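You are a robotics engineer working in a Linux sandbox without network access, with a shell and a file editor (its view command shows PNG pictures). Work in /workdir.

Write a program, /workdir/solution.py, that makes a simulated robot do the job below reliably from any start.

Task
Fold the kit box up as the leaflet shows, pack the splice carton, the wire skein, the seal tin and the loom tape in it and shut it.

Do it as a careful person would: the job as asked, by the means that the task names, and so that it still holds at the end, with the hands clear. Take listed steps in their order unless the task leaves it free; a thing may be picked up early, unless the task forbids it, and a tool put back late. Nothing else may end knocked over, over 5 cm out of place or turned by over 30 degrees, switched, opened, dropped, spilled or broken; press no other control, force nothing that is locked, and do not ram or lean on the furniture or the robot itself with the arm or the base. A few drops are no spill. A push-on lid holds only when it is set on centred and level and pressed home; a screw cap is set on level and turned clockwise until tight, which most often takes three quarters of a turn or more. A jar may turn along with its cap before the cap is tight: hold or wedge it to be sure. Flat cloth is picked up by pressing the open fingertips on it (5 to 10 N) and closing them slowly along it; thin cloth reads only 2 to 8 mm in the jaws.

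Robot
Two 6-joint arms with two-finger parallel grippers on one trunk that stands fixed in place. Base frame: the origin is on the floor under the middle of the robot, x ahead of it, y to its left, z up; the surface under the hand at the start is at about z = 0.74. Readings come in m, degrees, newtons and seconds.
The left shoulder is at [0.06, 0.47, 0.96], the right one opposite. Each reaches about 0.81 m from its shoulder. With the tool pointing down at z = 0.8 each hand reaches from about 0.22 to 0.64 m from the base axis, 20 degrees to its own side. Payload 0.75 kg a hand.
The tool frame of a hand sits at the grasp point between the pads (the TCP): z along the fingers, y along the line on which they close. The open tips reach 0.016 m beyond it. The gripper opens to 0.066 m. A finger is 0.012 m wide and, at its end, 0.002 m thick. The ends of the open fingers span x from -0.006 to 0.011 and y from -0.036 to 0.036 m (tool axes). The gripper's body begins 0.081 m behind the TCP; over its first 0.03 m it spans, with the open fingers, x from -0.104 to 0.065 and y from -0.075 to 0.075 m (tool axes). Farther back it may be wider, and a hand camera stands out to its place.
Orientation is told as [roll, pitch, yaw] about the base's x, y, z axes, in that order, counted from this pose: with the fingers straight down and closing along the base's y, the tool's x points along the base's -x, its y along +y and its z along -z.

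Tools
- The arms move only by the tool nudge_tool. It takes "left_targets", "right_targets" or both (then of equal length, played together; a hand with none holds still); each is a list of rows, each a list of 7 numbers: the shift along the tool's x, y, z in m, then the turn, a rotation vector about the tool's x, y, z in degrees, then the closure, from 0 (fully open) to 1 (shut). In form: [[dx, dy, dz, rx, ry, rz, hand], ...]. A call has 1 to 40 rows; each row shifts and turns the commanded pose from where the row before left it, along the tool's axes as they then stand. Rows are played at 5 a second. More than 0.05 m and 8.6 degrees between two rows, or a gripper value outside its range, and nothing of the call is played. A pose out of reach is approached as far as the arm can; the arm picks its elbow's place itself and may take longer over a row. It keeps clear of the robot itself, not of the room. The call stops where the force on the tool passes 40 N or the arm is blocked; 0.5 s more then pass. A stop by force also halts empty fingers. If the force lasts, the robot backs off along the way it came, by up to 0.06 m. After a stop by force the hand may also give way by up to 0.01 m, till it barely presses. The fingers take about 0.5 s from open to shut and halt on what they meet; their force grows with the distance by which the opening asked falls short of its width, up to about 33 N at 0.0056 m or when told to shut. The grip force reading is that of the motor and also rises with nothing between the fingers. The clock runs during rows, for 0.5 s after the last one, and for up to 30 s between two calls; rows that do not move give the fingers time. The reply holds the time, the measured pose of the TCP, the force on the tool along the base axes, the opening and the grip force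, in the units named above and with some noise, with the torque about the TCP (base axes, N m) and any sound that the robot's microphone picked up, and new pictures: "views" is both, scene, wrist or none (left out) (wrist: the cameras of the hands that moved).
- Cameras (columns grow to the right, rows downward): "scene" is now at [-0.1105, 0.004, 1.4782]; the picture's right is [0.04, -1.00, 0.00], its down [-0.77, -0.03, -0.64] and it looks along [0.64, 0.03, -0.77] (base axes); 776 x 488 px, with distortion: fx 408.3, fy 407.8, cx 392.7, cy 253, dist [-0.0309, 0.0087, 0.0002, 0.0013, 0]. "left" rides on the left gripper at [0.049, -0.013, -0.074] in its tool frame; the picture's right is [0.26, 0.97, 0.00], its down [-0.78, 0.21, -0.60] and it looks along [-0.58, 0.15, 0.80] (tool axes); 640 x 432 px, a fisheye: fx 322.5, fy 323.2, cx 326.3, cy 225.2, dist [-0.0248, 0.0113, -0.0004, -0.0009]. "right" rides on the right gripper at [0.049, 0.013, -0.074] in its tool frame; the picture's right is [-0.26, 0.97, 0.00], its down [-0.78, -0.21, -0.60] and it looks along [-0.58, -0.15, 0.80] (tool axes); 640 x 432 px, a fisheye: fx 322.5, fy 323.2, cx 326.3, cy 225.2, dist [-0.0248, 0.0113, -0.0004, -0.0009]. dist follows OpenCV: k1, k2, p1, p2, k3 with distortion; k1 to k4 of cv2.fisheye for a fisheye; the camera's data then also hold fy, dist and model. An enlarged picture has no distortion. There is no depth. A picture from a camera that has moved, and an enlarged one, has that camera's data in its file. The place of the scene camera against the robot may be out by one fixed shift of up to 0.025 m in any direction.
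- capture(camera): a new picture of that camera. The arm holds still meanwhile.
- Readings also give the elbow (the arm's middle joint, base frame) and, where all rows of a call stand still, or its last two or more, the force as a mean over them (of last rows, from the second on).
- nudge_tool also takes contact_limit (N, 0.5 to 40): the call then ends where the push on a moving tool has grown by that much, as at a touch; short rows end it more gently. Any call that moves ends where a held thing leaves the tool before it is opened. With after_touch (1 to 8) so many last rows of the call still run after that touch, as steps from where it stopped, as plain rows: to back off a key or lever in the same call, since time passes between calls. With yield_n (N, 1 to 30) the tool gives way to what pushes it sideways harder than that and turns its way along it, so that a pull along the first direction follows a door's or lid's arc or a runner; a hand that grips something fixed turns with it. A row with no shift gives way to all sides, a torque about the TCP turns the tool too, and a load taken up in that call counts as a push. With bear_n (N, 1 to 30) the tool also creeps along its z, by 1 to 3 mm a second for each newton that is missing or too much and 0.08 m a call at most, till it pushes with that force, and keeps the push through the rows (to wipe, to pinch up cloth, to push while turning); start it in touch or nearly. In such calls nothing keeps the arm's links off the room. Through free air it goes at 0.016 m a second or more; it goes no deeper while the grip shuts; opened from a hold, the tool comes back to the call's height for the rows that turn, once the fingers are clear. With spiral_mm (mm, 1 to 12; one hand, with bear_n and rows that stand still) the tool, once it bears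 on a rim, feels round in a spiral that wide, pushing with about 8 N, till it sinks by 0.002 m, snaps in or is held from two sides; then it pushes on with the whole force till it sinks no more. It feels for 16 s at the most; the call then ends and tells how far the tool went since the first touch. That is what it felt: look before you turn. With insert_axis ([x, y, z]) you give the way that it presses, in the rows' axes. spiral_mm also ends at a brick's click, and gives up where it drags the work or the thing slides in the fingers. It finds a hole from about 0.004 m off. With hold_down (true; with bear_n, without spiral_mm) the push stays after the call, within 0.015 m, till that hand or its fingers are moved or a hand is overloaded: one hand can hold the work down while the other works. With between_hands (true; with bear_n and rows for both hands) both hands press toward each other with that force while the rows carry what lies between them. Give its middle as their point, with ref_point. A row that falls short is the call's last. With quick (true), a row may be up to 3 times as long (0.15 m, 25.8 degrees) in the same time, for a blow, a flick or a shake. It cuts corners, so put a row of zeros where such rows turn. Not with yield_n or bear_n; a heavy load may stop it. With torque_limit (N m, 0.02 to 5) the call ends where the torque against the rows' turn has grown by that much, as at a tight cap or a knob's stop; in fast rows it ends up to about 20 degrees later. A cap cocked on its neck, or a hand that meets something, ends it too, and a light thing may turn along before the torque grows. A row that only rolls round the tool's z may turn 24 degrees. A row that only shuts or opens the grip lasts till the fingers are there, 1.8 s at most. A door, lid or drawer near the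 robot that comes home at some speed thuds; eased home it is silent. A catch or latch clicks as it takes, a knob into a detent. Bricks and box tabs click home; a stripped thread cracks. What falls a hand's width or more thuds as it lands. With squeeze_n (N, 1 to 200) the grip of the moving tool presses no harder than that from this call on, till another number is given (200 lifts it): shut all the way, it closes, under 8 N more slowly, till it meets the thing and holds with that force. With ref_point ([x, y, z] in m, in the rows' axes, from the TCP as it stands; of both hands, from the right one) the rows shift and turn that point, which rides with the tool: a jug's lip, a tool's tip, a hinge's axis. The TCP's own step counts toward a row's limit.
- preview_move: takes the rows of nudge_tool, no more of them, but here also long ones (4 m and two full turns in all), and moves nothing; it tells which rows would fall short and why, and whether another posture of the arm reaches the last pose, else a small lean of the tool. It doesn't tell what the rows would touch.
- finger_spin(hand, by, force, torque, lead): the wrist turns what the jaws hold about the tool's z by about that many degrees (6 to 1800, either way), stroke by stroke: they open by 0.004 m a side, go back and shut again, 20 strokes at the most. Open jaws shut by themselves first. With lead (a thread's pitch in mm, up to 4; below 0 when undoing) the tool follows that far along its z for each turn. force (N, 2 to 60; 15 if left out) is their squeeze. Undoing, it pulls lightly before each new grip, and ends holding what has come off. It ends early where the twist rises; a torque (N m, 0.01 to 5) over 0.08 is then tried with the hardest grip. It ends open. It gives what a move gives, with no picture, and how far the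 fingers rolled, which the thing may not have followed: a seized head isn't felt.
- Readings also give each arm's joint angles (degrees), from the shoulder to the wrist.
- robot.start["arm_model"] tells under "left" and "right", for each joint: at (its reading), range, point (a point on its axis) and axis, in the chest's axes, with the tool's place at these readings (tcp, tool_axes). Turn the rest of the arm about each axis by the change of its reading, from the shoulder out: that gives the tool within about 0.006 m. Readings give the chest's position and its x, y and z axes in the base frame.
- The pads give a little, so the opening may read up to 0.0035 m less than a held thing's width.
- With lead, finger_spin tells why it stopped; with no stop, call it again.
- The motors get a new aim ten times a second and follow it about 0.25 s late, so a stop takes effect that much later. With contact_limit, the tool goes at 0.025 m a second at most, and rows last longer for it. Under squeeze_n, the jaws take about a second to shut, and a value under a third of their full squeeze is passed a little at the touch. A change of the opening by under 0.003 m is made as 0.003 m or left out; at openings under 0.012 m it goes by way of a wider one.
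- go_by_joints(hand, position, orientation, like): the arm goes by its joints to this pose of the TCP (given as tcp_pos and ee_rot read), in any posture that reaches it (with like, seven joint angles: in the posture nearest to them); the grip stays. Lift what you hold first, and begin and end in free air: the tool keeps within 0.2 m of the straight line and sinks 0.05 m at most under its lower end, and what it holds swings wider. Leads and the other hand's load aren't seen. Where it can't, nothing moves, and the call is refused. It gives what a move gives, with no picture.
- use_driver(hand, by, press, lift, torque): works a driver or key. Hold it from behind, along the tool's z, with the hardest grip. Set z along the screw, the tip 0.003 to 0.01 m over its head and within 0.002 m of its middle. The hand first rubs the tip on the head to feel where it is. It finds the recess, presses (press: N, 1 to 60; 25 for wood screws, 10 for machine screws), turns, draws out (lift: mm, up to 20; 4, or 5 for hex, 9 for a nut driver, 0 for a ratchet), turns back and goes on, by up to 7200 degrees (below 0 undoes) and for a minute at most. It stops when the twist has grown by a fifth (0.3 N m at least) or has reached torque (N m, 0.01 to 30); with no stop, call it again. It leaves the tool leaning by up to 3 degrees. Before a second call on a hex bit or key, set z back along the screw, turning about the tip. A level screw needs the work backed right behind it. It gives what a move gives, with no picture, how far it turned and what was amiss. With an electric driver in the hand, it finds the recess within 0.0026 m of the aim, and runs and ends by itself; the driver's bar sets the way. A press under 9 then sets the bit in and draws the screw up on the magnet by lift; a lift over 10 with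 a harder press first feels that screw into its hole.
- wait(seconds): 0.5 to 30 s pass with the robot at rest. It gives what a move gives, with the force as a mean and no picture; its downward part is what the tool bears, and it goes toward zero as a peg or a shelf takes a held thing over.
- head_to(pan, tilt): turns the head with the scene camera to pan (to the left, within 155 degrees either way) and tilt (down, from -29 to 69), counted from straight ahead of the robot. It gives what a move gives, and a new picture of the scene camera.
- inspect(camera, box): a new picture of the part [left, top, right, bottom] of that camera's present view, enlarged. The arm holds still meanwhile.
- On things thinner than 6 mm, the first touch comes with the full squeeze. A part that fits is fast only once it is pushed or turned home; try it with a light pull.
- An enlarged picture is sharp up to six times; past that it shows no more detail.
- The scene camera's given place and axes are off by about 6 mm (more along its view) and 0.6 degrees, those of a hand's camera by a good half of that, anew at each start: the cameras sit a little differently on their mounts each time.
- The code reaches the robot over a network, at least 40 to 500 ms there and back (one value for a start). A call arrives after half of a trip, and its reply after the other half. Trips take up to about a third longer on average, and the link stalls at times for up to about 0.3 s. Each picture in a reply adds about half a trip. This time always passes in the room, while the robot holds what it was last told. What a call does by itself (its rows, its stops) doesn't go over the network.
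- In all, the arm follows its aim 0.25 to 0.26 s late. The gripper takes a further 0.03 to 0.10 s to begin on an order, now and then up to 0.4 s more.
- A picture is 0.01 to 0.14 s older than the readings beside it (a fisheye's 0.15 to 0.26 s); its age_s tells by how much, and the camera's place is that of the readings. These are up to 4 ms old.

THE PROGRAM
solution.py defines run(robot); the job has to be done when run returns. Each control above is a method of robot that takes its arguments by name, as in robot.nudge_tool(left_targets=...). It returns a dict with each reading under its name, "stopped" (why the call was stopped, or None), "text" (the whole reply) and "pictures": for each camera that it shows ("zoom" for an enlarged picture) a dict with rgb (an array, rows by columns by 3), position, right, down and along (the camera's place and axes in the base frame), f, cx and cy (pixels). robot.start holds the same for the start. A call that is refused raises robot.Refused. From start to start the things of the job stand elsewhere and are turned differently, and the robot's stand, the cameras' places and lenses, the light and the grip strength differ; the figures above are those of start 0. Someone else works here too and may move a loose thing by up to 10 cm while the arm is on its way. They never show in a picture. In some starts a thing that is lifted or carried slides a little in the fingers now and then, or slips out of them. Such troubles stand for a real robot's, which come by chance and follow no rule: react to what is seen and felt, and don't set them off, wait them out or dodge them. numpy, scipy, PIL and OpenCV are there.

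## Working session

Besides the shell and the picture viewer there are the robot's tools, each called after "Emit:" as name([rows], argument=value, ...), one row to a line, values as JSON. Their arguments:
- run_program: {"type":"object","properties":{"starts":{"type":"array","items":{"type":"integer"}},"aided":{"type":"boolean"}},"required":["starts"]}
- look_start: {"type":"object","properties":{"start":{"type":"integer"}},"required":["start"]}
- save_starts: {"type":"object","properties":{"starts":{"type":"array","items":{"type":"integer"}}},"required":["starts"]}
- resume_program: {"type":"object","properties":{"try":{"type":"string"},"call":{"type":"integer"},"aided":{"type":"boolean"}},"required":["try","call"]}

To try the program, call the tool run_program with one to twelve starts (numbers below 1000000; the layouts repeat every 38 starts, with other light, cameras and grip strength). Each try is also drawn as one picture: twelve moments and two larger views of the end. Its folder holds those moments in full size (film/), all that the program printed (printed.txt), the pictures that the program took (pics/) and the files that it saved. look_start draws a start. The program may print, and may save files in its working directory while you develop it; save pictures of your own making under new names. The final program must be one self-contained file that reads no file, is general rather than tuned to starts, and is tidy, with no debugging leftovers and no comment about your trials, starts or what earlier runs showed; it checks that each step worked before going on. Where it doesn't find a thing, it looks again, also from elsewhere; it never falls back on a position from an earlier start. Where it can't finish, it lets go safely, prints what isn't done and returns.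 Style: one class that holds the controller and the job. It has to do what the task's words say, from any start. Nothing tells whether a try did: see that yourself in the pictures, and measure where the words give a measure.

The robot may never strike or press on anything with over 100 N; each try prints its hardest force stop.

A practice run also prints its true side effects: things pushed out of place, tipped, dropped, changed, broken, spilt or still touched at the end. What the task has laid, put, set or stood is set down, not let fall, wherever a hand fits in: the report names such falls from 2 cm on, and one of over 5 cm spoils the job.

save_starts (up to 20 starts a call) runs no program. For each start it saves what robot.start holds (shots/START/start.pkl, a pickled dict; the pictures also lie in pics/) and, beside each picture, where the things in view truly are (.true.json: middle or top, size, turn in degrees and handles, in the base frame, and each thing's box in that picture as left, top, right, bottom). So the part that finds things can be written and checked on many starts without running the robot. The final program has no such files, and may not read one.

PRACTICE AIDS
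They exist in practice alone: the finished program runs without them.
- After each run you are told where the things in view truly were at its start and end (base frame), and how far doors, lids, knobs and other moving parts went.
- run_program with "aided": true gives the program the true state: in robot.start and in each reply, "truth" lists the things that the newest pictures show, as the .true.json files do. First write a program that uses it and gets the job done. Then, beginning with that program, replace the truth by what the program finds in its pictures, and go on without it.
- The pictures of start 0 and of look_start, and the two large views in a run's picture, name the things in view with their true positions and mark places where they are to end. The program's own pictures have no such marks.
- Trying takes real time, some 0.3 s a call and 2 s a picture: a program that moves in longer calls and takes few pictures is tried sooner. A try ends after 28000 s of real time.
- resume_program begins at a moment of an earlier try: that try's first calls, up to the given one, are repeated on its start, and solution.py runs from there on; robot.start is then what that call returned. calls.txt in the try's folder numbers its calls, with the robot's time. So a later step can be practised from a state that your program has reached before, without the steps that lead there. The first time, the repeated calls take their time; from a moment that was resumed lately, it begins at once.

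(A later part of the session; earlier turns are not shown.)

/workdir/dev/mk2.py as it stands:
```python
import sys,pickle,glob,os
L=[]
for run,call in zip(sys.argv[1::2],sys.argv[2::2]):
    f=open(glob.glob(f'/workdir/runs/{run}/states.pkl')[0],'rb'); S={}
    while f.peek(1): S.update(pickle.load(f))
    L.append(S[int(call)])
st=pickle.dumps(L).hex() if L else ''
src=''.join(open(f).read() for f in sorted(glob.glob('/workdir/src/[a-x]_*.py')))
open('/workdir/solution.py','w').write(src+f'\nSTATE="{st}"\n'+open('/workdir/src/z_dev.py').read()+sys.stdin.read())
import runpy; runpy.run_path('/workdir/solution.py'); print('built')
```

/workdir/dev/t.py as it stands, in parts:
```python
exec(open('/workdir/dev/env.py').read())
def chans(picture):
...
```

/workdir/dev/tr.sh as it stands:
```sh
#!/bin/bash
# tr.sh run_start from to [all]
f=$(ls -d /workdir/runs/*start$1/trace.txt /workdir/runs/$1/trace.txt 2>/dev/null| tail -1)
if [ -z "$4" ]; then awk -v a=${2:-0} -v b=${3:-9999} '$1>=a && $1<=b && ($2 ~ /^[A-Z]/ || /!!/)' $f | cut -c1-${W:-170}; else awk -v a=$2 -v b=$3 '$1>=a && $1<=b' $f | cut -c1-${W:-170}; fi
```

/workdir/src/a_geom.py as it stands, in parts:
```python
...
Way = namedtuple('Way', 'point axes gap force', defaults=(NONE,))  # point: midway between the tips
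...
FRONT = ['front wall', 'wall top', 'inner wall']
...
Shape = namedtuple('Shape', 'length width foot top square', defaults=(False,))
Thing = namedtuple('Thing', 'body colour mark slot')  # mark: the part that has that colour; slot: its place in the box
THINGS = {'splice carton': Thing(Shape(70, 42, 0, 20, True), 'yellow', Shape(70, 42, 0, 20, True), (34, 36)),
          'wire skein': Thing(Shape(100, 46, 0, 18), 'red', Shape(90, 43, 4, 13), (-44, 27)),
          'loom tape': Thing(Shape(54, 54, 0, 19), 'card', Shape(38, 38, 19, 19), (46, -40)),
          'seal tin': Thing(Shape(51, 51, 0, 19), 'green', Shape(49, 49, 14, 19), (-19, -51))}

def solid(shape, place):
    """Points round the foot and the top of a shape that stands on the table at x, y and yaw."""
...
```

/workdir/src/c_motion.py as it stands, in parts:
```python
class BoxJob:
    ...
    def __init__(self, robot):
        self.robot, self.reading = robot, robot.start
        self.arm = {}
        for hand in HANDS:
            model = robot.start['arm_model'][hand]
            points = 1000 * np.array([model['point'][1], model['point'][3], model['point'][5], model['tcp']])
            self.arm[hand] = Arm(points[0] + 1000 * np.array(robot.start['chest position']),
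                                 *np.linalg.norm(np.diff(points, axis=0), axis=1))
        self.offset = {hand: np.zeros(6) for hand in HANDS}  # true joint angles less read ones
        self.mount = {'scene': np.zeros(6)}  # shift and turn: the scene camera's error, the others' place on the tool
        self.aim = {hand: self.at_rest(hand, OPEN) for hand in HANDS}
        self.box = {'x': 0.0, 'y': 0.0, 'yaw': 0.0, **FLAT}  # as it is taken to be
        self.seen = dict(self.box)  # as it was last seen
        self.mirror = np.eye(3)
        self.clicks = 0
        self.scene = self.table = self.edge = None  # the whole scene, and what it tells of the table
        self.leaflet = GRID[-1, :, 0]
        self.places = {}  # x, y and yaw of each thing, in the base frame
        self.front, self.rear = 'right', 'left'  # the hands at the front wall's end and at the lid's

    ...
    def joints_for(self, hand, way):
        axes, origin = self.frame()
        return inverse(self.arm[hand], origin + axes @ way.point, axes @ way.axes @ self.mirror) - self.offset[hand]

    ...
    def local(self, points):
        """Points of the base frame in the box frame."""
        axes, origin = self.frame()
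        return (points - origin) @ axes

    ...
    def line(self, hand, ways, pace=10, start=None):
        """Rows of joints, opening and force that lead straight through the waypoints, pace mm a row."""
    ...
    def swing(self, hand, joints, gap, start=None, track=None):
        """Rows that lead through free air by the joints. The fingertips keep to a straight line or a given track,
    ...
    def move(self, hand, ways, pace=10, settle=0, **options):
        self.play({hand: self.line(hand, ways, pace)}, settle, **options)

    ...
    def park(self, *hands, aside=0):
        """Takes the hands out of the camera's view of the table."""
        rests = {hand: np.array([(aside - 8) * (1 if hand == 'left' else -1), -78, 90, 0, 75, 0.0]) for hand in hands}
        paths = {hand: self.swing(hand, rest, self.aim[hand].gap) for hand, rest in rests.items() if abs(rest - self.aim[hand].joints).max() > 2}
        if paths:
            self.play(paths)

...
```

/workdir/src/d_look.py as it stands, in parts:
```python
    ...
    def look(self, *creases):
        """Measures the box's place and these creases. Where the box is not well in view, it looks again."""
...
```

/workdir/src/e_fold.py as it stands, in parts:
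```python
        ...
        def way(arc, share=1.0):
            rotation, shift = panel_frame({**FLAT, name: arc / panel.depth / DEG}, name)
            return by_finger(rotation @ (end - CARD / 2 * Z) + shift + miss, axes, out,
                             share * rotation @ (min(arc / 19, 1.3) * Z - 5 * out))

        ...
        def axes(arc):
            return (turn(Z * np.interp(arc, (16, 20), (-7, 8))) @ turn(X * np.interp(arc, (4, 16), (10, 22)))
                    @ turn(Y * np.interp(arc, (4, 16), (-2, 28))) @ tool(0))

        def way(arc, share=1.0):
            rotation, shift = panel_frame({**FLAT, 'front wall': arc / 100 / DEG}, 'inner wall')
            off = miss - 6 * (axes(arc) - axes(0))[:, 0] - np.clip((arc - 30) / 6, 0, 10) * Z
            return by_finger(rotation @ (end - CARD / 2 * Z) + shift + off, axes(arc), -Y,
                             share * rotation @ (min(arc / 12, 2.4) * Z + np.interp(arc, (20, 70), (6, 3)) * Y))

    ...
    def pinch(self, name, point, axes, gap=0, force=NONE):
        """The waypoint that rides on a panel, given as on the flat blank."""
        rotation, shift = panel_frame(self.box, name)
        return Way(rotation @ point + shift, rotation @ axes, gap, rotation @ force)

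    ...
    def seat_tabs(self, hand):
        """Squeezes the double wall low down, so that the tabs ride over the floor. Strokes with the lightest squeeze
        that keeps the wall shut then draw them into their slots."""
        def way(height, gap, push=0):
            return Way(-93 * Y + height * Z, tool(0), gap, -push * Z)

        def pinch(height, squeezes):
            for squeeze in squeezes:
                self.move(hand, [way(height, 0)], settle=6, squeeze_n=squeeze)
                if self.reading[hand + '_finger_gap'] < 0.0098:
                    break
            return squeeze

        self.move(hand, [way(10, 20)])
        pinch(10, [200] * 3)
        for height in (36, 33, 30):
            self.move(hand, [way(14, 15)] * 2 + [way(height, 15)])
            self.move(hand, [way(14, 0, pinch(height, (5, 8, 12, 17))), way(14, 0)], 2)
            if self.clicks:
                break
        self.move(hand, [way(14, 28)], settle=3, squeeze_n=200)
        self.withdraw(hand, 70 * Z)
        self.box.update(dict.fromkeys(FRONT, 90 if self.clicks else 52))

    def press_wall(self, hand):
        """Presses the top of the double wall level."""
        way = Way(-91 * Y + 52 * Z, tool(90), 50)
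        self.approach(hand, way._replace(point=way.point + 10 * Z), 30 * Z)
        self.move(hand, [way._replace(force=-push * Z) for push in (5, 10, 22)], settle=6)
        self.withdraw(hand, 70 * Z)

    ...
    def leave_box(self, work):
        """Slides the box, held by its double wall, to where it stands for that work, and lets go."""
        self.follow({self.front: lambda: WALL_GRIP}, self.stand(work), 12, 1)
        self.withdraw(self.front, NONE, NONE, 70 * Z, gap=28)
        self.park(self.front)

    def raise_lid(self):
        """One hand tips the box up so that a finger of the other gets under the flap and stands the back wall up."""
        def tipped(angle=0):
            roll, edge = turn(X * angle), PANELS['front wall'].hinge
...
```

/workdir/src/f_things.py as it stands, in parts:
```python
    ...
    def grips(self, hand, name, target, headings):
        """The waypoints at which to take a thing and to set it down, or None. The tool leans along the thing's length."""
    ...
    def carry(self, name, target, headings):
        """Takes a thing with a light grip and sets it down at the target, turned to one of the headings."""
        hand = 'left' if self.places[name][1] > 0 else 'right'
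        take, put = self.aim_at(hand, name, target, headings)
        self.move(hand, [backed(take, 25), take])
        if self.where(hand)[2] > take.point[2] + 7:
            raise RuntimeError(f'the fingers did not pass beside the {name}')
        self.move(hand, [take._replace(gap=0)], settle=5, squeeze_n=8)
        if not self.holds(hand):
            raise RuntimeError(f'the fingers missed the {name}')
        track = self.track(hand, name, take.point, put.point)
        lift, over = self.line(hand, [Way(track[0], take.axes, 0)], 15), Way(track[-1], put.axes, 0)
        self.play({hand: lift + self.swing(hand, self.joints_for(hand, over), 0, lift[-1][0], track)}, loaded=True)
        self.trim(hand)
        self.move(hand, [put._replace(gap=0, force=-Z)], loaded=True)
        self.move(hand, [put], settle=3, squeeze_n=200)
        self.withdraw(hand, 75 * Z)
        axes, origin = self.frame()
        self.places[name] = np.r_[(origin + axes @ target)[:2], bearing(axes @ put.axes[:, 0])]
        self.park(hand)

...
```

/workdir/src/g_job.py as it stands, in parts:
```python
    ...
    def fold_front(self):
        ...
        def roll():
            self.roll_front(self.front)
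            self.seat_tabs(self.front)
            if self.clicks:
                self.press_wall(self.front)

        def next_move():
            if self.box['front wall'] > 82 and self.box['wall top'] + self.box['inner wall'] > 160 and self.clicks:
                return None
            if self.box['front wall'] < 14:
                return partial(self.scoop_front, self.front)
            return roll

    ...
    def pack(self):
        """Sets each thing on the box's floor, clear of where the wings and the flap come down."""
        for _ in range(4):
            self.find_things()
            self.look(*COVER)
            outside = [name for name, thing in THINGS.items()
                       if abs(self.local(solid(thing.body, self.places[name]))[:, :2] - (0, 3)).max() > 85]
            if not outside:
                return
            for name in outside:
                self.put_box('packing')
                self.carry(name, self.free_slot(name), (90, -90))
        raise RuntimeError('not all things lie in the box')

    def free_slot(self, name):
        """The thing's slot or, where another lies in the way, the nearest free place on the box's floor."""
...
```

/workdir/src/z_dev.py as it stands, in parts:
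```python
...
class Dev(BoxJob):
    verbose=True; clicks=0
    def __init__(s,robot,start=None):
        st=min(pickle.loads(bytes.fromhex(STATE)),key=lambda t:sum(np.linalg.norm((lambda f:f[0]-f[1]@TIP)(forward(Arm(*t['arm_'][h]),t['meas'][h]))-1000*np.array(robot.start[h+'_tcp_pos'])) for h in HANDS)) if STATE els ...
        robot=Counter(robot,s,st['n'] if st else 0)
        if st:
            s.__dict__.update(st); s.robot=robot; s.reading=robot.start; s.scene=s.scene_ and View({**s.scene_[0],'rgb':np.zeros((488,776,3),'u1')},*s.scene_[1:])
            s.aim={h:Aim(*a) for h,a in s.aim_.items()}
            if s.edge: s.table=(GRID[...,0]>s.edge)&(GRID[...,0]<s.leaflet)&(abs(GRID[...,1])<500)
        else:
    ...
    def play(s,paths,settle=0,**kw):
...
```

View /workdir/runs/100_start15/film.png

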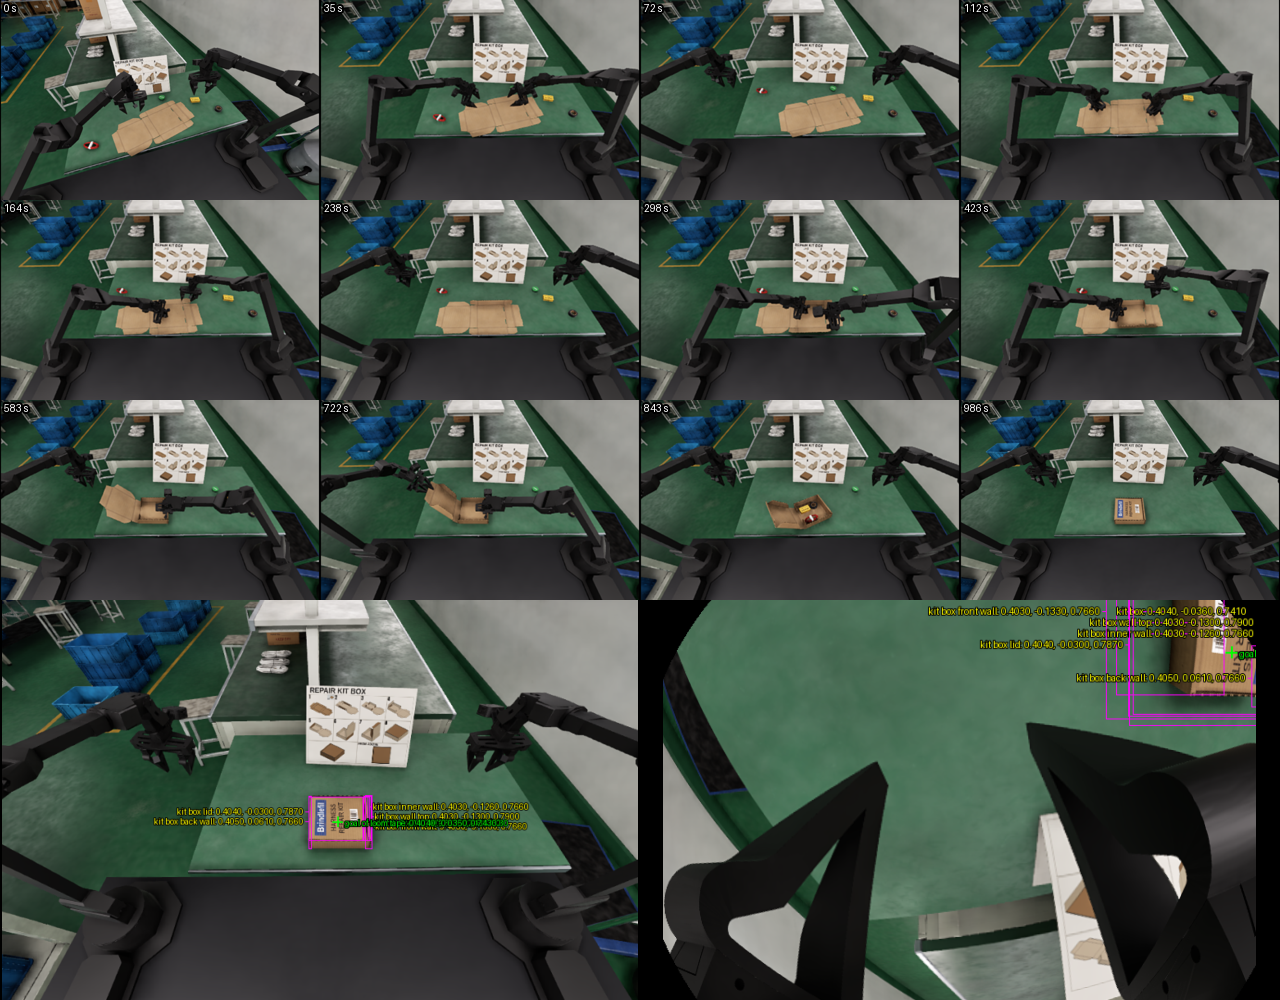

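```bash
cd /workdir && W=160 dev/tr.sh 100_start21 212 258 a | grep -v "approac\|park\|trim"; echo; n=$(grep -m1 "DO roll_front" runs/100_start5/trace.txt | cut -d' ' -f1);  W=160 dev/tr.sh 100_start5 $n 268 a | grep -v "approac\|park\|trim"; echo; W=200 dev/tr.sh 100_start15 352 392 a | grep -v "approac\|park\|trim"
```

```text
213   roll_fr r 0,-81,19 e0,-1,-1 F3,2,3 g41.4 | fW=86 iW=49 wT=84
214   roll_fr r -1,-84,11 e-1,1,1 F-2,-1,3 g27.4 | iW=59 fW=89 wT=96
214 DO seat_tabs
215   seat_ta r -2,-87,11 e-2,6,1 F4,8,-4 g21.6 | iW=73 wT=89
216   pinch r -2,-93,12 e-2,0,2 F0,1,-6 g8.4 | iW=108 wT=72 fS=88 nS=88
217   seat_ta r 1,-96,37 e1,-3,1 F0,-1,-2 g15.4 | wT=70
218   pinch r 0,-93,39 e0,0,3 F-1,0,-1 g9.2 | 
219   seat_ta r 1,-93,17 e1,0,3 F-2,-1,-6 g9.8 | 
220   seat_ta r -2,-92,33 e-2,1,0 F1,3,-4 g15.4 | iW=95
221   pinch r -2,-93,34 e-2,0,1 F1,2,-5 g12.9 | iW=98
222   pinch r -2,-93,34 e-2,0,1 F0,1,-5 g11.2 | wT=71 iW=102
223   pinch r -1,-93,34 e-1,0,1 F1,2,-6 g10.1 | iW=105
224   pinch r -1,-94,34 e-1,-1,1 F-1,1,-5 g8.4 | wT=69 iW=111 fW=90
225   seat_ta r 0,-94,18 e0,-1,4 F-3,-2,-5 g8.7 !!['heard: click, click'] | iW=99 wT=81
226   seat_ta r 1,-93,18 e0,0,0 F0,0,0 g27.7 !!['stopped in row 1 (left hand): the force on the tool passed its limit at 40 N (the readings are from after the s
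226 TROUBLE a move was cut short (stopped in row 1 (left hand): the force on the tool passed its limit at 40 N (the readings are from after the stop); the comma
227 PIC | 
228   let_go l 4,55,6 e0,0,0 F1,-1,0 g0.0 | 
229   withdra l -7,79,98 e-1,2,-2 F0,0,-2 g0.0 | X=378
230   let_go r 0,-94,18 e0,0,0 F0,0,-1 g49.6 | 
231   withdra r -1,-95,118 e-1,-1,0 F0,0,-2 g49.6 | 
232 STEP rolling the front wall over its ears t=500
233 LOOK 0.002 X=384(+6) Y=-43(+2) YA=0(+1) fS=92 nS=88 ffE=125(+35) nfE=91(+1) fbE=90 nbE=92 fW=92(+2) wT=4(-77) iW=106(+8)
236   hold l -1,56,4 e-1,1,1 F-1,0,25 g0.0 | 
237 LOOK 0.003 X=384(+6) Y=-43(+2) YA=0(+1) fW=92(+2) wT=4(-76) iW=107(+8) fS=91(+2) nS=88(-1)
237 DO roll_front
240   roll_fr r -2,-77,45 e-2,-4,-3 F-3,-4,2 g49.8 | 
241   roll_fr r 0,-88,39 e0,-7,-4 F0,1,0 g49.6 | 
242   roll_fr r -1,-90,33 e-1,-7,-4 F1,0,1 g49.6 | 
243   roll_fr r -2,-93,26 e-2,-9,-6 F-1,0,1 g49.6 | 
244   roll_fr r -3,-81,20 e-3,-3,-3 F-3,-2,2 g49.6 | 
245   roll_fr r -3,-83,16 e-3,-3,-3 F-2,-1,0 g41.7 | 
246   roll_fr r -2,-87,9 e-2,-2,-1 F-3,-2,2 g29.7 | 
246 DO seat_tabs
247   seat_ta r 0,-93,11 e0,0,1 F2,3,-1 g19.6 | 
248   pinch r 0,-93,11 e0,0,1 F2,2,1 g8.1 | 
249   seat_ta r -1,-94,37 e-1,-1,1 F0,1,-2 g15.1 | 
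250   pinch r -1,-93,39 e-1,0,3 F-1,1,0 g9.2 | wT=80 iW=101
251   seat_ta r 0,-93,16 e0,0,2 F-1,-1,-3 g9.0 | 
252   seat_ta r 2,-92,17 e2,1,3 F-1,0,-2 g28.0 | iW=99
253   withdra r -1,-95,86 e-1,-2,2 F0,1,-2 g28.0 | 
253 DO press_wall
256   press_w r -2,-93,51 e-2,-2,-1 F4,2,30 g49.8 !!r 31N | wT=89 iW=90
257   withdra r -2,-93,121 e-2,-2,-1 F0,-1,-2 g50.1 | 

219 LOOK 0.005 X=386(-0) Y=-47(-6) YA=-2(-0) fW=24(-1) wT=1 iW=2 fS=84(+2) nS=78(-1)
219 DO roll_front
222   roll_fr r 0,-87,65 e0,0,1 F0,-1,4 g50.4 | iW=13 wT=30 fW=93 ffE=115 nfE=104
223   roll_fr r 0,-76,48 e0,-2,0 F-4,-4,8 g51.1 | wT=58 nfE=108 nS=81
224   roll_fr r -1,-81,43 e-1,-1,-1 F1,3,7 g51.4 | wT=70 fW=86 ffE=101 nfE=104 nS=83
225   roll_fr r -1,-85,36 e-1,-2,-1 F1,1,5 g51.4 | wT=86 fW=80 ffE=94 nfE=98 fS=88 nS=88
226   roll_fr r 0,-86,32 e0,-3,0 F-2,-1,8 g51.4 | wT=93 fS=90 nS=91
227   roll_fr r 2,-79,28 e2,0,5 F-5,-5,14 g51.1 | iW=21 wT=89 fW=82 ffE=96 nfE=100 nS=92
229   roll_fr r 2,-81,23 e2,0,3 F2,1,10 g39.9 | iW=73 wT=56 fW=87 ffE=89 nfE=98 fS=88
231   roll_fr r -1,-85,11 e-1,0,1 F-2,-1,4 g28.0 | iW=82 wT=74 nfE=89 nS=88
231 DO seat_tabs
232   seat_ta r -1,-90,11 e-1,3,1 F4,6,-2 g18.5 | iW=89 fW=89 wT=79
233   pinch r -1,-94,12 e-1,-1,2 F2,3,0 g8.4 | iW=108 wT=72
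234   seat_ta r 0,-93,37 e0,0,1 F0,0,-2 g15.4 | wT=70
235   pinch r 1,-94,37 e1,-1,1 F0,0,0 g9.5 | 
236   seat_ta r 0,-93,17 e0,0,3 F-2,-1,-5 g9.8 | 
237   seat_ta r -1,-92,33 e-1,1,0 F1,3,-3 g15.7 | wT=66 iW=95
238   pinch r -1,-92,34 e-1,1,1 F1,2,-5 g14.7 | 
239   pinch r -1,-93,34 e-1,0,1 F1,2,-6 g12.6 | iW=101
240   pinch r 0,-94,34 e0,-1,1 F1,1,-6 g8.8 | wT=69 iW=111
241   seat_ta r 0,-94,16 e0,-1,2 F-1,-2,-5 g8.8 | iW=100 wT=80
242   seat_ta r 1,-94,30 e1,-1,0 F0,0,-2 g14.7 | 
243   pinch r 0,-94,32 e0,-1,2 F0,0,0 g9.5 | 
244   seat_ta r -1,-94,15 e-1,-1,1 F-2,-2,-5 g9.5 | 
245   seat_ta r 2,-92,17 e2,1,3 F0,1,-2 g28.3 | 
246   withdra r 2,-94,85 e2,-1,1 F0,1,-1 g28.3 | 
248 LOOK 0.002 X=387(-0) Y=-46(-5) YA=-1(-0) fW=88(-1) wT=52(-27) iW=52(-48) fS=90(+1) nS=88(-0)
248 DO roll_front
251   roll_fr r -1,-79,45 e-1,-6,-3 F-3,-3,3 g50.4 | 
252   roll_fr r 1,-89,37 e1,-8,-6 F-1,0,1 g50.0 | 
253   roll_fr r 0,-92,33 e0,-9,-5 F1,1,2 g50.0 | 
254   roll_fr r -1,-93,27 e-1,-9,-5 F-1,-1,1 g50.0 | 
255   roll_fr r -2,-82,20 e-2,-4,-2 F-2,-1,1 g50.0 | 
256   roll_fr r -3,-83,16 e-3,-3,-3 F-1,-1,0 g42.0 | 
257   roll_fr r -1,-88,9 e-1,-3,-1 F-2,-2,0 g26.9 | 
257 DO seat_tabs
258   seat_ta r 1,-95,11 e1,-2,1 F2,2,-2 g19.9 | 
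259   pinch r 1,-95,11 e1,-2,1 F3,3,1 g8.4 | 
260   seat_ta r 1,-95,37 e1,-2,1 F1,1,-2 g15.4 | wT=78
261   pinch r 2,-96,39 e2,-3,3 F-1,0,0 g8.8 | iW=102
262   seat_ta r 4,-96,22 e4,-3,8 F-4,-5,0 g8.8 !!['heard: click, click'] | wT=80 iW=100
263   seat_ta r 5,-92,24 e5,1,10 F0,0,0 g27.6 | 
264   withdra r 3,-96,84 e3,-3,0 F0,0,0 g27.6 | 
264 DO press_wall
267   press_w r -3,-93,50 e-3,-2,-2 F6,4,25 g49.0 | wT=90 iW=90 fS=89
268   withdra r 0,-92,122 e0,-1,0 F0,0,-1 g49.7 | 

352   carry r 50,-36,11 e3,0,2 F2,3,-3 g63.1 | X=404 Y=-55 YA=26
353   withdra r 48,-36,83 e1,-1,-1 F0,0,-1 g63.1 | 
355 LOOK 0.012 X=407(+3) Y=-48(+6) YA=27(+1) bW=32(-3) LI=15(+6) FL=38(-15)
355 DO carry seal tin
356   aim_at r 33,-411,92 e0,0,-4 F-6,0,0 g66.0 | 
356 SEE 90 [ 623.3 -399.3  720. ]
357   aim_at r 34,-413,36 e0,-2,0 F1,0,0 g66.0 | 
357 SEE 30 [ 623.  -398.9  870. ]
357 AIM seal tin [ 623.  -398.9  870. ] [([0.615, -0.409, 0.749], 39.0)] -> [-24.2 -48.5   8.8] lean 0
358   carry r 34,-412,5 e0,-1,-1 F-1,0,1 g66.0 | 
359   carry r 33,-412,3 e-1,-1,-3 F-1,0,3 g50.2 | 
360   carry r 18,-291,31 e0,0,0 F2,1,0 g25.5 !!['stopped in row 6 (right hand): the held thing left the tool; the commanded pose is now the measured one'] | bW=33 LI=12
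360 TROUBLE a move was cut short (stopped in row 6 (right hand): the held thing left the tool; the commanded pose is now the measured one)
361 PIC | 
362   withdra r 18,-291,13 e0,0,4 F-2,0,0 g0.0 | 
363   let_go r 17,-291,11 e-1,0,3 F-2,0,1 g0.0 | 
364   withdra r 19,-290,110 e-3,1,1 F0,0,-2 g0.0 | 
365 STEP packing the things t=866
367 THINGS  tin [ 608.8 -386.5  682.5] rton [428.1   0.6 116.1] kein [353.9 -42.3 -64.2] tape [463.8 -62.9 465. ]
368 LOOK 0.011 X=408(+4) Y=-48(+6) YA=27(+1) bW=31(-4) LI=16(+6) FL=38(-15)
369 LOOK 0.011 X=408(+4) Y=-48(+6) YA=27(+1) bW=31(-4) LI=16(+6) FL=38(-15)
369 DO carry seal tin
370   aim_at r 27,-392,99 e0,1,3 F-5,0,0 g65.8 | 
370 SEE 90 [ 609.8 -385.8  720. ]
371   aim_at r 28,-392,36 e0,0,0 F0,0,1 g65.8 | 
371 SEE 30 [ 609.8 -386.  -645. ]
371 AIM seal tin [ 609.8 -386.  -645. ] [([0.602, -0.396, 0.749], 53.0)] -> [-17.6 -46.1   8.8] lean 0
372   carry r 27,-392,7 e-1,0,1 F-1,1,1 g65.8 | 
373   carry r 27,-392,3 e-1,0,-3 F1,0,2 g50.2 | 
374   carry r 8,-237,31 e0,0,0 F-2,-1,-2 g24.9 !!['stopped in row 7 (right hand): the held thing left the tool; the commanded pose is now the measured one'] | bW=33 LI=12
374 TROUBLE a move was cut short (stopped in row 7 (right hand): the held thing left the tool; the commanded pose is now the measured one)
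375 PIC | 
376   let_go r 8,-237,32 e0,0,0 F-2,-1,0 g46.9 | 
377   withdra r 11,-237,132 e-2,0,1 F0,0,-2 g46.9 | 
378 STEP packing the things t=892
380 THINGS  tin [ 587.4 -346.4  697.5] rton [428.1   0.6 116. ] kein [353.9 -42.4 116.1] tape [463.8 -62.9 510. ]
381 LOOK 0.011 X=408(+4) Y=-48(+6) YA=27(+1) bW=31(-4) LI=16(+6) FL=38(-15)
382 LOOK 0.011 X=408(+4) Y=-48(+6) YA=27(+1) bW=31(-4) LI=16(+6) FL=38(-15)
382 DO carry seal tin
383   aim_at r 25,-348,96 e-1,-1,0 F-4,0,1 g66.0 | 
383 SEE 90 [ 588.2 -345.9 -660. ]
384   aim_at r 27,-345,37 e0,1,1 F0,0,1 g66.0 | 
384 SEE 30 [ 588.  -345.9 -630. ]
384 AIM seal tin [ 588.  -345.9 -630. ] [([0.581, -0.355, 0.749], 52.0)] -> [-17.6 -46.1   8.8] lean 0
385   carry r 28,-346,8 e1,1,2 F-1,0,1 g66.0 | 
386   carry r 28,-345,5 e1,1,-1 F1,0,4 g49.9 | 
387   carry r -16,-48,74 e2,-2,2 F-2,-2,0 g49.9 | 
388   carry r -17,-48,10 e0,-2,1 F-1,-3,7 g49.9 | 
389   carry r -16,-47,11 e2,-1,2 F0,-1,-2 g59.8 | X=406
390   withdra r -20,-47,84 e-2,-1,0 F1,0,-1 g59.8 | 
```

```bash
cd /workdir && ls runs/100_start15; sed -n '358,362p' runs/100_start15/calls.txt | cut -c1-400; grep -h "left the tool" runs/*/trace.txt | grep " carry" | cut -c1-140; for f in $(grep -l " carry.*left the tool" runs/*/trace.txt); do echo $f; grep -B12 " carry.*left the tool" $f | grep "DO carry"; done; grep -h "DO carry" runs/*/trace.txt | cut -d' ' -f4- | sort | uniq -c
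```

```text
calls.txt
film
film.png
looks.pkl
pics
printed.txt
solution.py
states.pkl
trace.txt
358 851.3 s nudge_tool
359 854.4 s nudge_tool
360 857.2 s nudge_tool
361 857.6 s inspect
362 859.1 s nudge_tool
320   carry r -95,-180,47 e0,0,0 F1,0,0 g11.0 !!['stopped in row 10 (right hand): the held thing left the tool; the commanded pose is now th
360   carry r 18,-291,31 e0,0,0 F2,1,0 g25.5 !!['stopped in row 6 (right hand): the held thing left the tool; the commanded pose is now the 
374   carry r 8,-237,31 e0,0,0 F-2,-1,-2 g24.9 !!['stopped in row 7 (right hand): the held thing left the tool; the commanded pose is now th
runs/093_start30/trace.txt
315 DO carry splice carton
runs/100_start15/trace.txt
355 DO carry seal tin
369 DO carry seal tin
     29 loom tape
     32 seal tin
     31 splice carton
     34 wire skein
```

```bash
cd /workdir && python3 - <<'EOF'
import sys; sys.path.insert(0,'/workdir/dev'); from ed import *
sub('e','''            self.move(hand, [way(14, 0, pinch(height, (5, 8, 12, 17))), way(14, 0)], 2)
''','''            self.move(hand, [way(14, 0, min(pinch(height, (5, 8, 12, 17)), 10))], 2, settle=1)
''','''        self.box.update(dict.fromkeys(FRONT, 90 if self.clicks else 52))
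''','''        self.box.update(dict.fromkeys(FRONT, 90 if self.clicks else 70))
''')
sub('g','''            if self.clicks:
                self.press_wall(self.front)
''','''            self.park(self.front)
            self.look(*FRONT)
            if self.box['front wall'] > 82:
                self.press_wall(self.front)
''',''' and self.box['wall top'] + self.box['inner wall'] > 160 and''',''' and''',
'''            outside = [name for name, thing in THINGS.items()
                       if abs(self.local(solid(thing.body, self.places[name]))[:, :2] - (0, 3)).max() > 85]
            if not outside:
                return
            for name in outside:
''','''            slipped, self.carried = self.carried, None
            unpacked = [name for name, thing in THINGS.items()
                        if name == slipped or abs(self.local(solid(thing.body, self.places[name]))[:, :2] - (0, 3)).max() > 85]
            if not unpacked:
                return
            for name in unpacked:
''')
sub('f','''        self.play({hand: lift + self.swing(''','''        self.carried = name
        self.play({hand: lift + self.swing(''','''        self.move(hand, [put], settle=3, squeeze_n=200)
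''','''        self.carried = None
        self.move(hand, [put], settle=3, squeeze_n=200)
''')
sub('c','''        self.front, self.rear = 'right', 'left'  #''','''        self.carried = None  # the thing that was lifted and has not been set down
        self.front, self.rear = 'right', 'left'  #''')
sub('z','verbose=True; clicks=0','verbose=True; clicks=0; carried=None')
EOF
cat > dev/exp.py <<'EOF'
def run(robot):
    self=j=Dev(robot); hand='right'; name='seal tin'
    take,put=j.grips(hand,name,j.free_slot(name),(90,-90))
    self.move(hand, [take._replace(gap=0)], settle=5, squeeze_n=18)
    print(j.reading['right_finger_force'],j.reading['right_finger_gap'],take.axes[:,1])
    track = self.track(hand, name, take.point, put.point)
    lift, over = self.line(hand, [Way(track[0], take.axes, 0)], 15), Way(track[-1], put.axes, 0)
    with suppress(RuntimeError): self.play({hand: lift + self.swing(hand, self.joints_for(hand, over), 0, lift[-1][0], track)}, loaded=True)
    print(j.reading['right_finger_force'],j.reading['right_finger_gap'],j.reading['stopped'])
EOF
python3 dev/mk2.py 100_start15 358 < dev/exp.py
```

```text
built
```

Emit:
resume_program(try="runs/100_start15", call=358, aided=true)

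```text
start 15: the program ran to its end; ended at 858 s after 2 calls; force stops 0; side effects: rk seals is still touched; picture: runs/101_start15/film.png
truly, at the start (base frame, m): kit box middle [0.415, -0.196, 0.741], turned 13.0 degrees; splice carton middle [0.522, -0.483, 0.75], turned 79.0 degrees; kit box inside top [0.415, -0.194, 0.743], turned 13.0 degrees; wire skein middle [0.361, 0.303, 0.749], turned -113.0 degrees; seal tin middle [0.627, -0.235, 0.749], turned 55.0 degrees; loom tape middle [0.382, -0.609, 0.749], turned 151.0 degrees; kit box lid middle [0.362, 0.034, 0.741], turned to 0.0 degrees (shut 90.0, open 0.0); kit box back wall middle [0.388, -0.078, 0.741], turned to -0.0 degrees (shut 90.0, open 0.0); kit box left lid wing middle [0.258, 0.013, 0.741], turned to 0.0 degrees (shut 90.0, open 0.0); kit box right lid wing middle [0.464, 0.061, 0.741], turned to 0.0 degrees (shut 90.0, open 0.0); kit box left back ear middle [0.276, -0.105, 0.741], turned to 0.0 degrees (shut 90.0, open 0.0); kit box lid flap middle [0.337, 0.142, 0.741], turned to 0.0 degrees (shut 90.0, open 0.0); kit box right back ear middle [0.501, -0.053, 0.741], turned to 0.0 degrees (shut 90.0, open 0.0); kit box left front ear middle [0.33, -0.341, 0.741], turned to -0.0 degrees (shut 90.0, open 0.0); kit box left side middle [0.303, -0.222, 0.741], turned to 0.0 degrees (shut 90.0, open 0.0); kit box front wall middle [0.443, -0.314, 0.741], turned to -0.0 degrees (shut 90.0, open 0.0)
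truly, at the end (base frame, m): kit box middle [0.404, -0.055, 0.741], turned 26.0 degrees; splice carton middle [0.422, -0.005, 0.753], turned 116.0 degrees; kit box inside top [0.403, -0.053, 0.743], turned 26.0 degrees; wire skein middle [0.35, -0.048, 0.752], turned 116.0 degrees; seal tin middle [0.406, -0.108, 0.815], turned 85.0 degrees; loom tape middle [0.458, -0.069, 0.752], turned -72.0 degrees; kit box wall top middle [0.445, -0.139, 0.79], turned to 87.0 degrees (shut 90.0, open 0.0); kit box inner wall middle [0.443, -0.136, 0.766], turned to 92.1 degrees (shut 90.0, open 0.0); kit box front wall middle [0.446, -0.142, 0.766], turned to 89.4 degrees (shut 90.0, open 0.0); kit box left front ear middle [0.388, -0.166, 0.766], turned to 89.6 degrees (shut 90.0, open 0.0); kit box left side middle [0.321, -0.095, 0.766], turned to 89.1 degrees (shut 90.0, open 0.0); kit box right side middle [0.487, -0.015, 0.766], turned to 89.0 degrees (shut 90.0, open 0.0); kit box left back ear middle [0.305, -0.001, 0.766], turned to 92.5 degrees (shut 90.0, open 0.0); kit box right back ear middle [0.421, 0.058, 0.766], turned to 89.0 degrees (shut 90.0, open 0.0); kit box back wall middle [0.353, 0.05, 0.755], turned to 34.5 degrees (shut 90.0, open 0.0); kit box left lid wing middle [0.244, 0.081, 0.848], turned to 97.0 degrees (shut 90.0, open 0.0)
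truly, parts that move: kit box lid turns from 90 (shut) to 0 (open) degrees: 0 at the start, -3 to 28.9 on the way, 9.3 at the end; kit box back wall turns from 90 (shut) to 0 (open) degrees: -0 at the start, -0.2 to 35.4 on the way, 34.5 at the end; kit box left lid wing turns from 90 (shut) to 0 (open) degrees: 0 at the start, 0 to 171.3 on the way, 97 at the end; kit box right lid wing turns from 90 (shut) to 0 (open) degrees: 0 at the start, 0 to 172 on the way, 97.9 at the end; kit box left back ear turns from 90 (shut) to 0 (open) degrees: 0 at the start, -13.2 to 162.1 on the way, 92.5 at the end; kit box lid flap turns from 90 (shut) to 0 (open) degrees: 0 at the start, -2.6 to 99.6 on the way, 53.2 at the end; kit box right back ear turns from 90 (shut) to 0 (open) degrees: 0 at the start, -22.5 to 156 on the way, 89 at the end; kit box left front ear turns from 90 (shut) to 0 (open) degrees: -0 at the start, -15.3 to 154.7 on the way, 89.6 at the end
17.1 0.0497 [-0.7  0.7  0. ]
17.9 0.0497 None
```

```bash
cd /workdir && python3 - <<'EOF'
import sys; sys.path.insert(0,'/workdir/dev'); from ed import *
sub('a',"'body colour mark slot')","'body colour mark slot squeeze')",'(34, 36))','(34, 36), 10)','(-44, 27))','(-44, 27), 14)','(46, -40))','(46, -40), 14)','(-19, -51))','(-19, -51), 18)')
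sub('f','squeeze_n=8','squeeze_n=THINGS[name].squeeze')
EOF
echo 'def run(robot): Dev(robot).go(patience=4)' | python3 dev/mk2.py && python3 dev/mock3.py 4 2>&1 | tail -3
```

```text
built
4 e=240 l=630 757s ok set rton [ 345 -408]; set kein [615 386]; leave_box:item tin 3
```

Emit:
run_program(starts=[44,46,0,2,4,22,25,34,37,18], aided=true)

```text
start 44: the program crashed; ended at 37 s after 15 calls; force stops 0; side effects: none; picture: runs/102_start44/film.png
truly, at the start (base frame, m): kit box middle [0.506, 0.01, 0.741], turned -12.0 degrees; splice carton middle [0.519, -0.403, 0.75], turned -83.0 degrees; kit box inside top [0.507, 0.011, 0.743], turned -12.0 degrees; wire skein middle [0.414, 0.435, 0.749], turned 155.0 degrees; seal tin middle [0.506, -0.29, 0.749], turned 58.0 degrees; loom tape middle [0.426, -0.368, 0.749], turned -85.0 degrees; kit box left side middle [0.394, 0.034, 0.741], turned to 0.0 degrees (shut 90.0, open 0.0); kit box left back ear middle [0.42, 0.152, 0.741], turned to 0.0 degrees (shut 90.0, open 0.0); kit box left front ear middle [0.367, -0.085, 0.741], turned to -0.0 degrees (shut 90.0, open 0.0); kit box back wall middle [0.532, 0.128, 0.741], turned to -0.0 degrees (shut 90.0, open 0.0); kit box front wall middle [0.481, -0.108, 0.741], turned to -0.0 degrees (shut 90.0, open 0.0); kit box left lid wing middle [0.455, 0.266, 0.741], turned to 0.0 degrees (shut 90.0, open 0.0); kit box wall top middle [0.475, -0.135, 0.741], turned to -0.0 degrees (shut 90.0, open 0.0); kit box inner wall middle [0.469, -0.161, 0.741], turned to 0.0 degrees (shut 90.0, open 0.0); kit box lid middle [0.557, 0.24, 0.741], turned to 0.0 degrees (shut 90.0, open 0.0); kit box right side middle [0.619, -0.015, 0.741], turned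 to 0.0 degrees (shut 90.0, open 0.0)
truly, at the end (base frame, m): kit box middle [0.506, 0.01, 0.741], turned -12.0 degrees; splice carton middle [0.519, -0.403, 0.75], turned -83.0 degrees; kit box inside top [0.507, 0.011, 0.743], turned -12.0 degrees; wire skein middle [0.414, 0.435, 0.749], turned 155.0 degrees; seal tin middle [0.506, -0.29, 0.749], turned 58.0 degrees; loom tape middle [0.426, -0.368, 0.749], turned -85.0 degrees; kit box left lid wing middle [0.455, 0.266, 0.741], turned to 0.0 degrees (shut 90.0, open 0.0); kit box lid flap middle [0.581, 0.349, 0.741], turned to 0.0 degrees (shut 90.0, open 0.0); kit box lid middle [0.557, 0.24, 0.741], turned to 0.0 degrees (shut 90.0, open 0.0); kit box inner wall middle [0.469, -0.161, 0.741], turned to 0.0 degrees (shut 90.0, open 0.0); kit box left back ear middle [0.42, 0.152, 0.741], turned to 0.0 degrees (shut 90.0, open 0.0); kit box wall top middle [0.475, -0.135, 0.741], turned to -0.0 degrees (shut 90.0, open 0.0); kit box right lid wing middle [0.661, 0.221, 0.741], turned to 0.0 degrees (shut 90.0, open 0.0); kit box back wall middle [0.532, 0.128, 0.741], turned to -0.0 degrees (shut 90.0, open 0.0); kit box front wall middle [0.481, -0.108, 0.741], turned to -0.0 degrees (shut 90.0, open 0.0); kit box right front ear middle [0.593, -0.135, 0.741], turned to -0.0 degrees (shut 90.0, open 0.0)
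truly, parts that move: kit box left side turns from 90 (shut) to 0 (open) degrees: 0 at the start, 0 to 0 on the way, 0 at the end; kit box left back ear turns from 90 (shut) to 0 (open) degrees: 0 at the start, 0 to 0 on the way, 0 at the end; kit box left front ear turns from 90 (shut) to 0 (open) degrees: -0 at the start, -0 to -0 on the way, -0 at the end; kit box back wall turns from 90 (shut) to 0 (open) degrees: -0 at the start, -0 to -0 on the way, -0 at the end; kit box front wall turns from 90 (shut) to 0 (open) degrees: -0 at the start, -0 to -0 on the way, -0 at the end; kit box left lid wing turns from 90 (shut) to 0 (open) degrees: 0 at the start, 0 to 0 on the way, 0 at the end; kit box wall top turns from 90 (shut) to 0 (open) degrees: -0 at the start, -0 to -0 on the way, -0 at the end; kit box inner wall turns from 90 (shut) to 0 (open) degrees: 0 at the start, 0 to 0 on the way, 0 at the end
Traceback (most recent call last):
  File "solution.py", line 1516, in run
    def run(robot): Dev(robot).go(patience=4)
                    ~~~~~~~~~~~~~^^^^^^^^^^^^
  File "solution.py", line 1511, in go
    try: s.run()
         ~~~~~^^
  File "solution.py", line 1404, in run
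    step()
    ~~~~^^
  File "solution.py", line 1506, in g
    def g(): s.save(); s.say('STEP',t,'t=%.0f'%s.reading['time_s']); f()
                                                                     ~^^
  File "solution.py", line 1201, in clear_space
    self.find_things()
    ~~~~~~~~~~~~~~~~^^
  File "solution.py", line 1488, in find_things
    try: super().find_things()
         ~~~~~~~~~~~~~~~~~~~^^
  File "solution.py", line 751, in find_things
    found = {name: find_thing(view, name) for name in THINGS if name not in self.places}
                   ~~~~~~~~~~^^^^^^^^^^^^
  File "solution.py", line 401, in find_thing
    (_, colour, mark, _), masks = THINGS[name], colours(view.picture)
    ^^^^^^^^^^^^^^^^^^^^
ValueError: too many values to unpack (expected 4)

start 46: the program crashed; ended at 46 s after 15 calls; force stops 0; side effects: none; picture: runs/102_start46/film.png
truly, at the start (base frame, m): kit box middle [0.501, -0.039, 0.741], turned 1.0 degrees; splice carton middle [0.649, -0.238, 0.75], turned 176.0 degrees; kit box inside top [0.501, -0.037, 0.743], turned 1.0 degrees; wire skein middle [0.597, 0.382, 0.749], turned -158.0 degrees; seal tin middle [0.538, -0.469, 0.749], turned 56.0 degrees; loom tape middle [0.491, -0.348, 0.749], turned -8.0 degrees; kit box inner wall middle [0.504, -0.214, 0.741], turned to 0.0 degrees (shut 90.0, open 0.0); kit box wall top middle [0.504, -0.187, 0.741], turned to -0.0 degrees (shut 90.0, open 0.0); kit box left back ear middle [0.384, 0.08, 0.741], turned to 0.0 degrees (shut 90.0, open 0.0); kit box left front ear middle [0.388, -0.163, 0.741], turned to -0.0 degrees (shut 90.0, open 0.0); kit box front wall middle [0.503, -0.159, 0.741], turned to -0.0 degrees (shut 90.0, open 0.0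); kit box left side middle [0.385, -0.041, 0.741], turned to 0.0 degrees (shut 90.0, open 0.0); kit box left lid wing middle [0.391, 0.199, 0.741], turned to 0.0 degrees (shut 90.0, open 0.0); kit box right front ear middle [0.619, -0.159, 0.741], turned to -0.0 degrees (shut 90.0, open 0.0); kit box back wall middle [0.499, 0.082, 0.741], turned to -0.0 degrees (shut 90.0, open 0.0); kit box lid middle [0.497, 0.198, 0.741], turned to 0.0 degrees (shut 90.0, open 0.0)
truly, at the end (base frame, m): kit box middle [0.501, -0.039, 0.741], turned 1.0 degrees; splice carton middle [0.649, -0.238, 0.75], turned 176.0 degrees; kit box inside top [0.501, -0.037, 0.743], turned 1.0 degrees; wire skein middle [0.597, 0.382, 0.749], turned -158.0 degrees; seal tin middle [0.538, -0.469, 0.749], turned 56.0 degrees; loom tape middle [0.491, -0.348, 0.749], turned -8.0 degrees; kit box lid flap middle [0.495, 0.309, 0.741], turned to 0.0 degrees (shut 90.0, open 0.0); kit box left lid wing middle [0.391, 0.199, 0.741], turned to 0.0 degrees (shut 90.0, open 0.0); kit box inner wall middle [0.504, -0.214, 0.741], turned to 0.0 degrees (shut 90.0, open 0.0); kit box lid middle [0.497, 0.198, 0.741], turned to 0.0 degrees (shut 90.0, open 0.0); kit box wall top middle [0.504, -0.187, 0.741], turned to -0.0 degrees (shut 90.0, open 0.0); kit box left front ear middle [0.388, -0.163, 0.741], turned to -0.0 degrees (shut 90.0, open 0.0); kit box front wall middle [0.503, -0.159, 0.741], turned to -0.0 degrees (shut 90.0, open 0.0); kit box right lid wing middle [0.603, 0.203, 0.741], turned to 0.0 degrees (shut 90.0, open 0.0); kit box right front ear middle [0.619, -0.159, 0.741], turned to -0.0 degrees (shut 90.0, open 0.0); kit box left back ear middle [0.384, 0.08, 0.741], turned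 to 0.0 degrees (shut 90.0, open 0.0)
truly, parts that move: kit box inner wall turns from 90 (shut) to 0 (open) degrees: 0 at the start, 0 to 0 on the way, 0 at the end; kit box wall top turns from 90 (shut) to 0 (open) degrees: -0 at the start, -0 to -0 on the way, -0 at the end; kit box left back ear turns from 90 (shut) to 0 (open) degrees: 0 at the start, 0 to 0 on the way, 0 at the end; kit box left front ear turns from 90 (shut) to 0 (open) degrees: -0 at the start, -0 to -0 on the way, -0 at the end; kit box front wall turns from 90 (shut) to 0 (open) degrees: -0 at the start, -0 to -0 on the way, -0 at the end; kit box left side turns from 90 (shut) to 0 (open) degrees: 0 at the start, 0 to 0 on the way, 0 at the end; kit box left lid wing turns from 90 (shut) to 0 (open) degrees: 0 at the start, 0 to 0 on the way, 0 at the end; kit box right front ear turns from 90 (shut) to 0 (open) degrees: -0 at the start, -0 to -0 on the way, -0 at the end
Traceback (most recent call last):
  File "solution.py", line 1516, in run
    def run(robot): Dev(robot).go(patience=4)
                    ~~~~~~~~~~~~~^^^^^^^^^^^^
  File "solution.py", line 1511, in go
    try: s.run()
         ~~~~~^^
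  File "solution.py", line 1404, in run
    step()
    ~~~~^^
  File "solution.py", line 1506, in g
    def g(): s.save(); s.say('STEP',t,'t=%.0f'%s.reading['time_s']); f()
                                                                     ~^^
  File "solution.py", line 1201, in clear_space
    self.find_things()
    ~~~~~~~~~~~~~~~~^^
  File "solution.py", line 1488, in find_things
    try: super().find_things()
         ~~~~~~~~~~~~~~~~~~~^^
  File "solution.py", line 751, in find_things
    found = {name: find_thing(view, name) for name in THINGS if name not in self.places}
                   ~~~~~~~~~~^^^^^^^^^^^^
  File "solution.py", line 401, in find_thing
    (_, colour, mark, _), masks = THINGS[name], colours(view.picture)
    ^^^^^^^^^^^^^^^^^^^^
ValueError: too many values to unpack (expected 4)

start 0: the program crashed; ended at 37 s after 15 calls; force stops 0; side effects: none; picture: runs/102_start0/film.png
truly, at the start (base frame, m): kit box middle [0.473, -0.009, 0.741], turned 15.0 degrees; splice carton middle [0.561, -0.303, 0.75], turned 34.0 degrees; kit box inside top [0.472, -0.008, 0.743], turned 15.0 degrees; wire skein middle [0.337, 0.521, 0.749], turned -33.0 degrees; seal tin middle [0.519, -0.402, 0.749], turned 112.0 degrees; loom tape middle [0.301, -0.288, 0.749], turned 76.0 degrees; kit box left back ear middle [0.33, 0.076, 0.741], turned to 0.0 degrees (shut 90.0, open 0.0); kit box left lid wing middle [0.307, 0.193, 0.741], turned to 0.0 degrees (shut 90.0, open 0.0); kit box back wall middle [0.441, 0.107, 0.741], turned to -0.0 degrees (shut 90.0, open 0.0); kit box lid middle [0.41, 0.218, 0.741], turned to 0.0 degrees (shut 90.0, open 0.0); kit box left side middle [0.361, -0.04, 0.741], turned to 0.0 degrees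 (shut 90.0, open 0.0); kit box left front ear middle [0.394, -0.158, 0.741], turned to -0.0 degrees (shut 90.0, open 0.0); kit box lid flap middle [0.38, 0.325, 0.741], turned to 0.0 degrees (shut 90.0, open 0.0); kit box right back ear middle [0.552, 0.137, 0.741], turned to 0.0 degrees (shut 90.0, open 0.0); kit box right lid wing middle [0.511, 0.25, 0.741], turned to 0.0 degrees (shut 90.0, open 0.0); kit box inner wall middle [0.519, -0.178, 0.741], turned to 0.0 degrees (shut 90.0, open 0.0)
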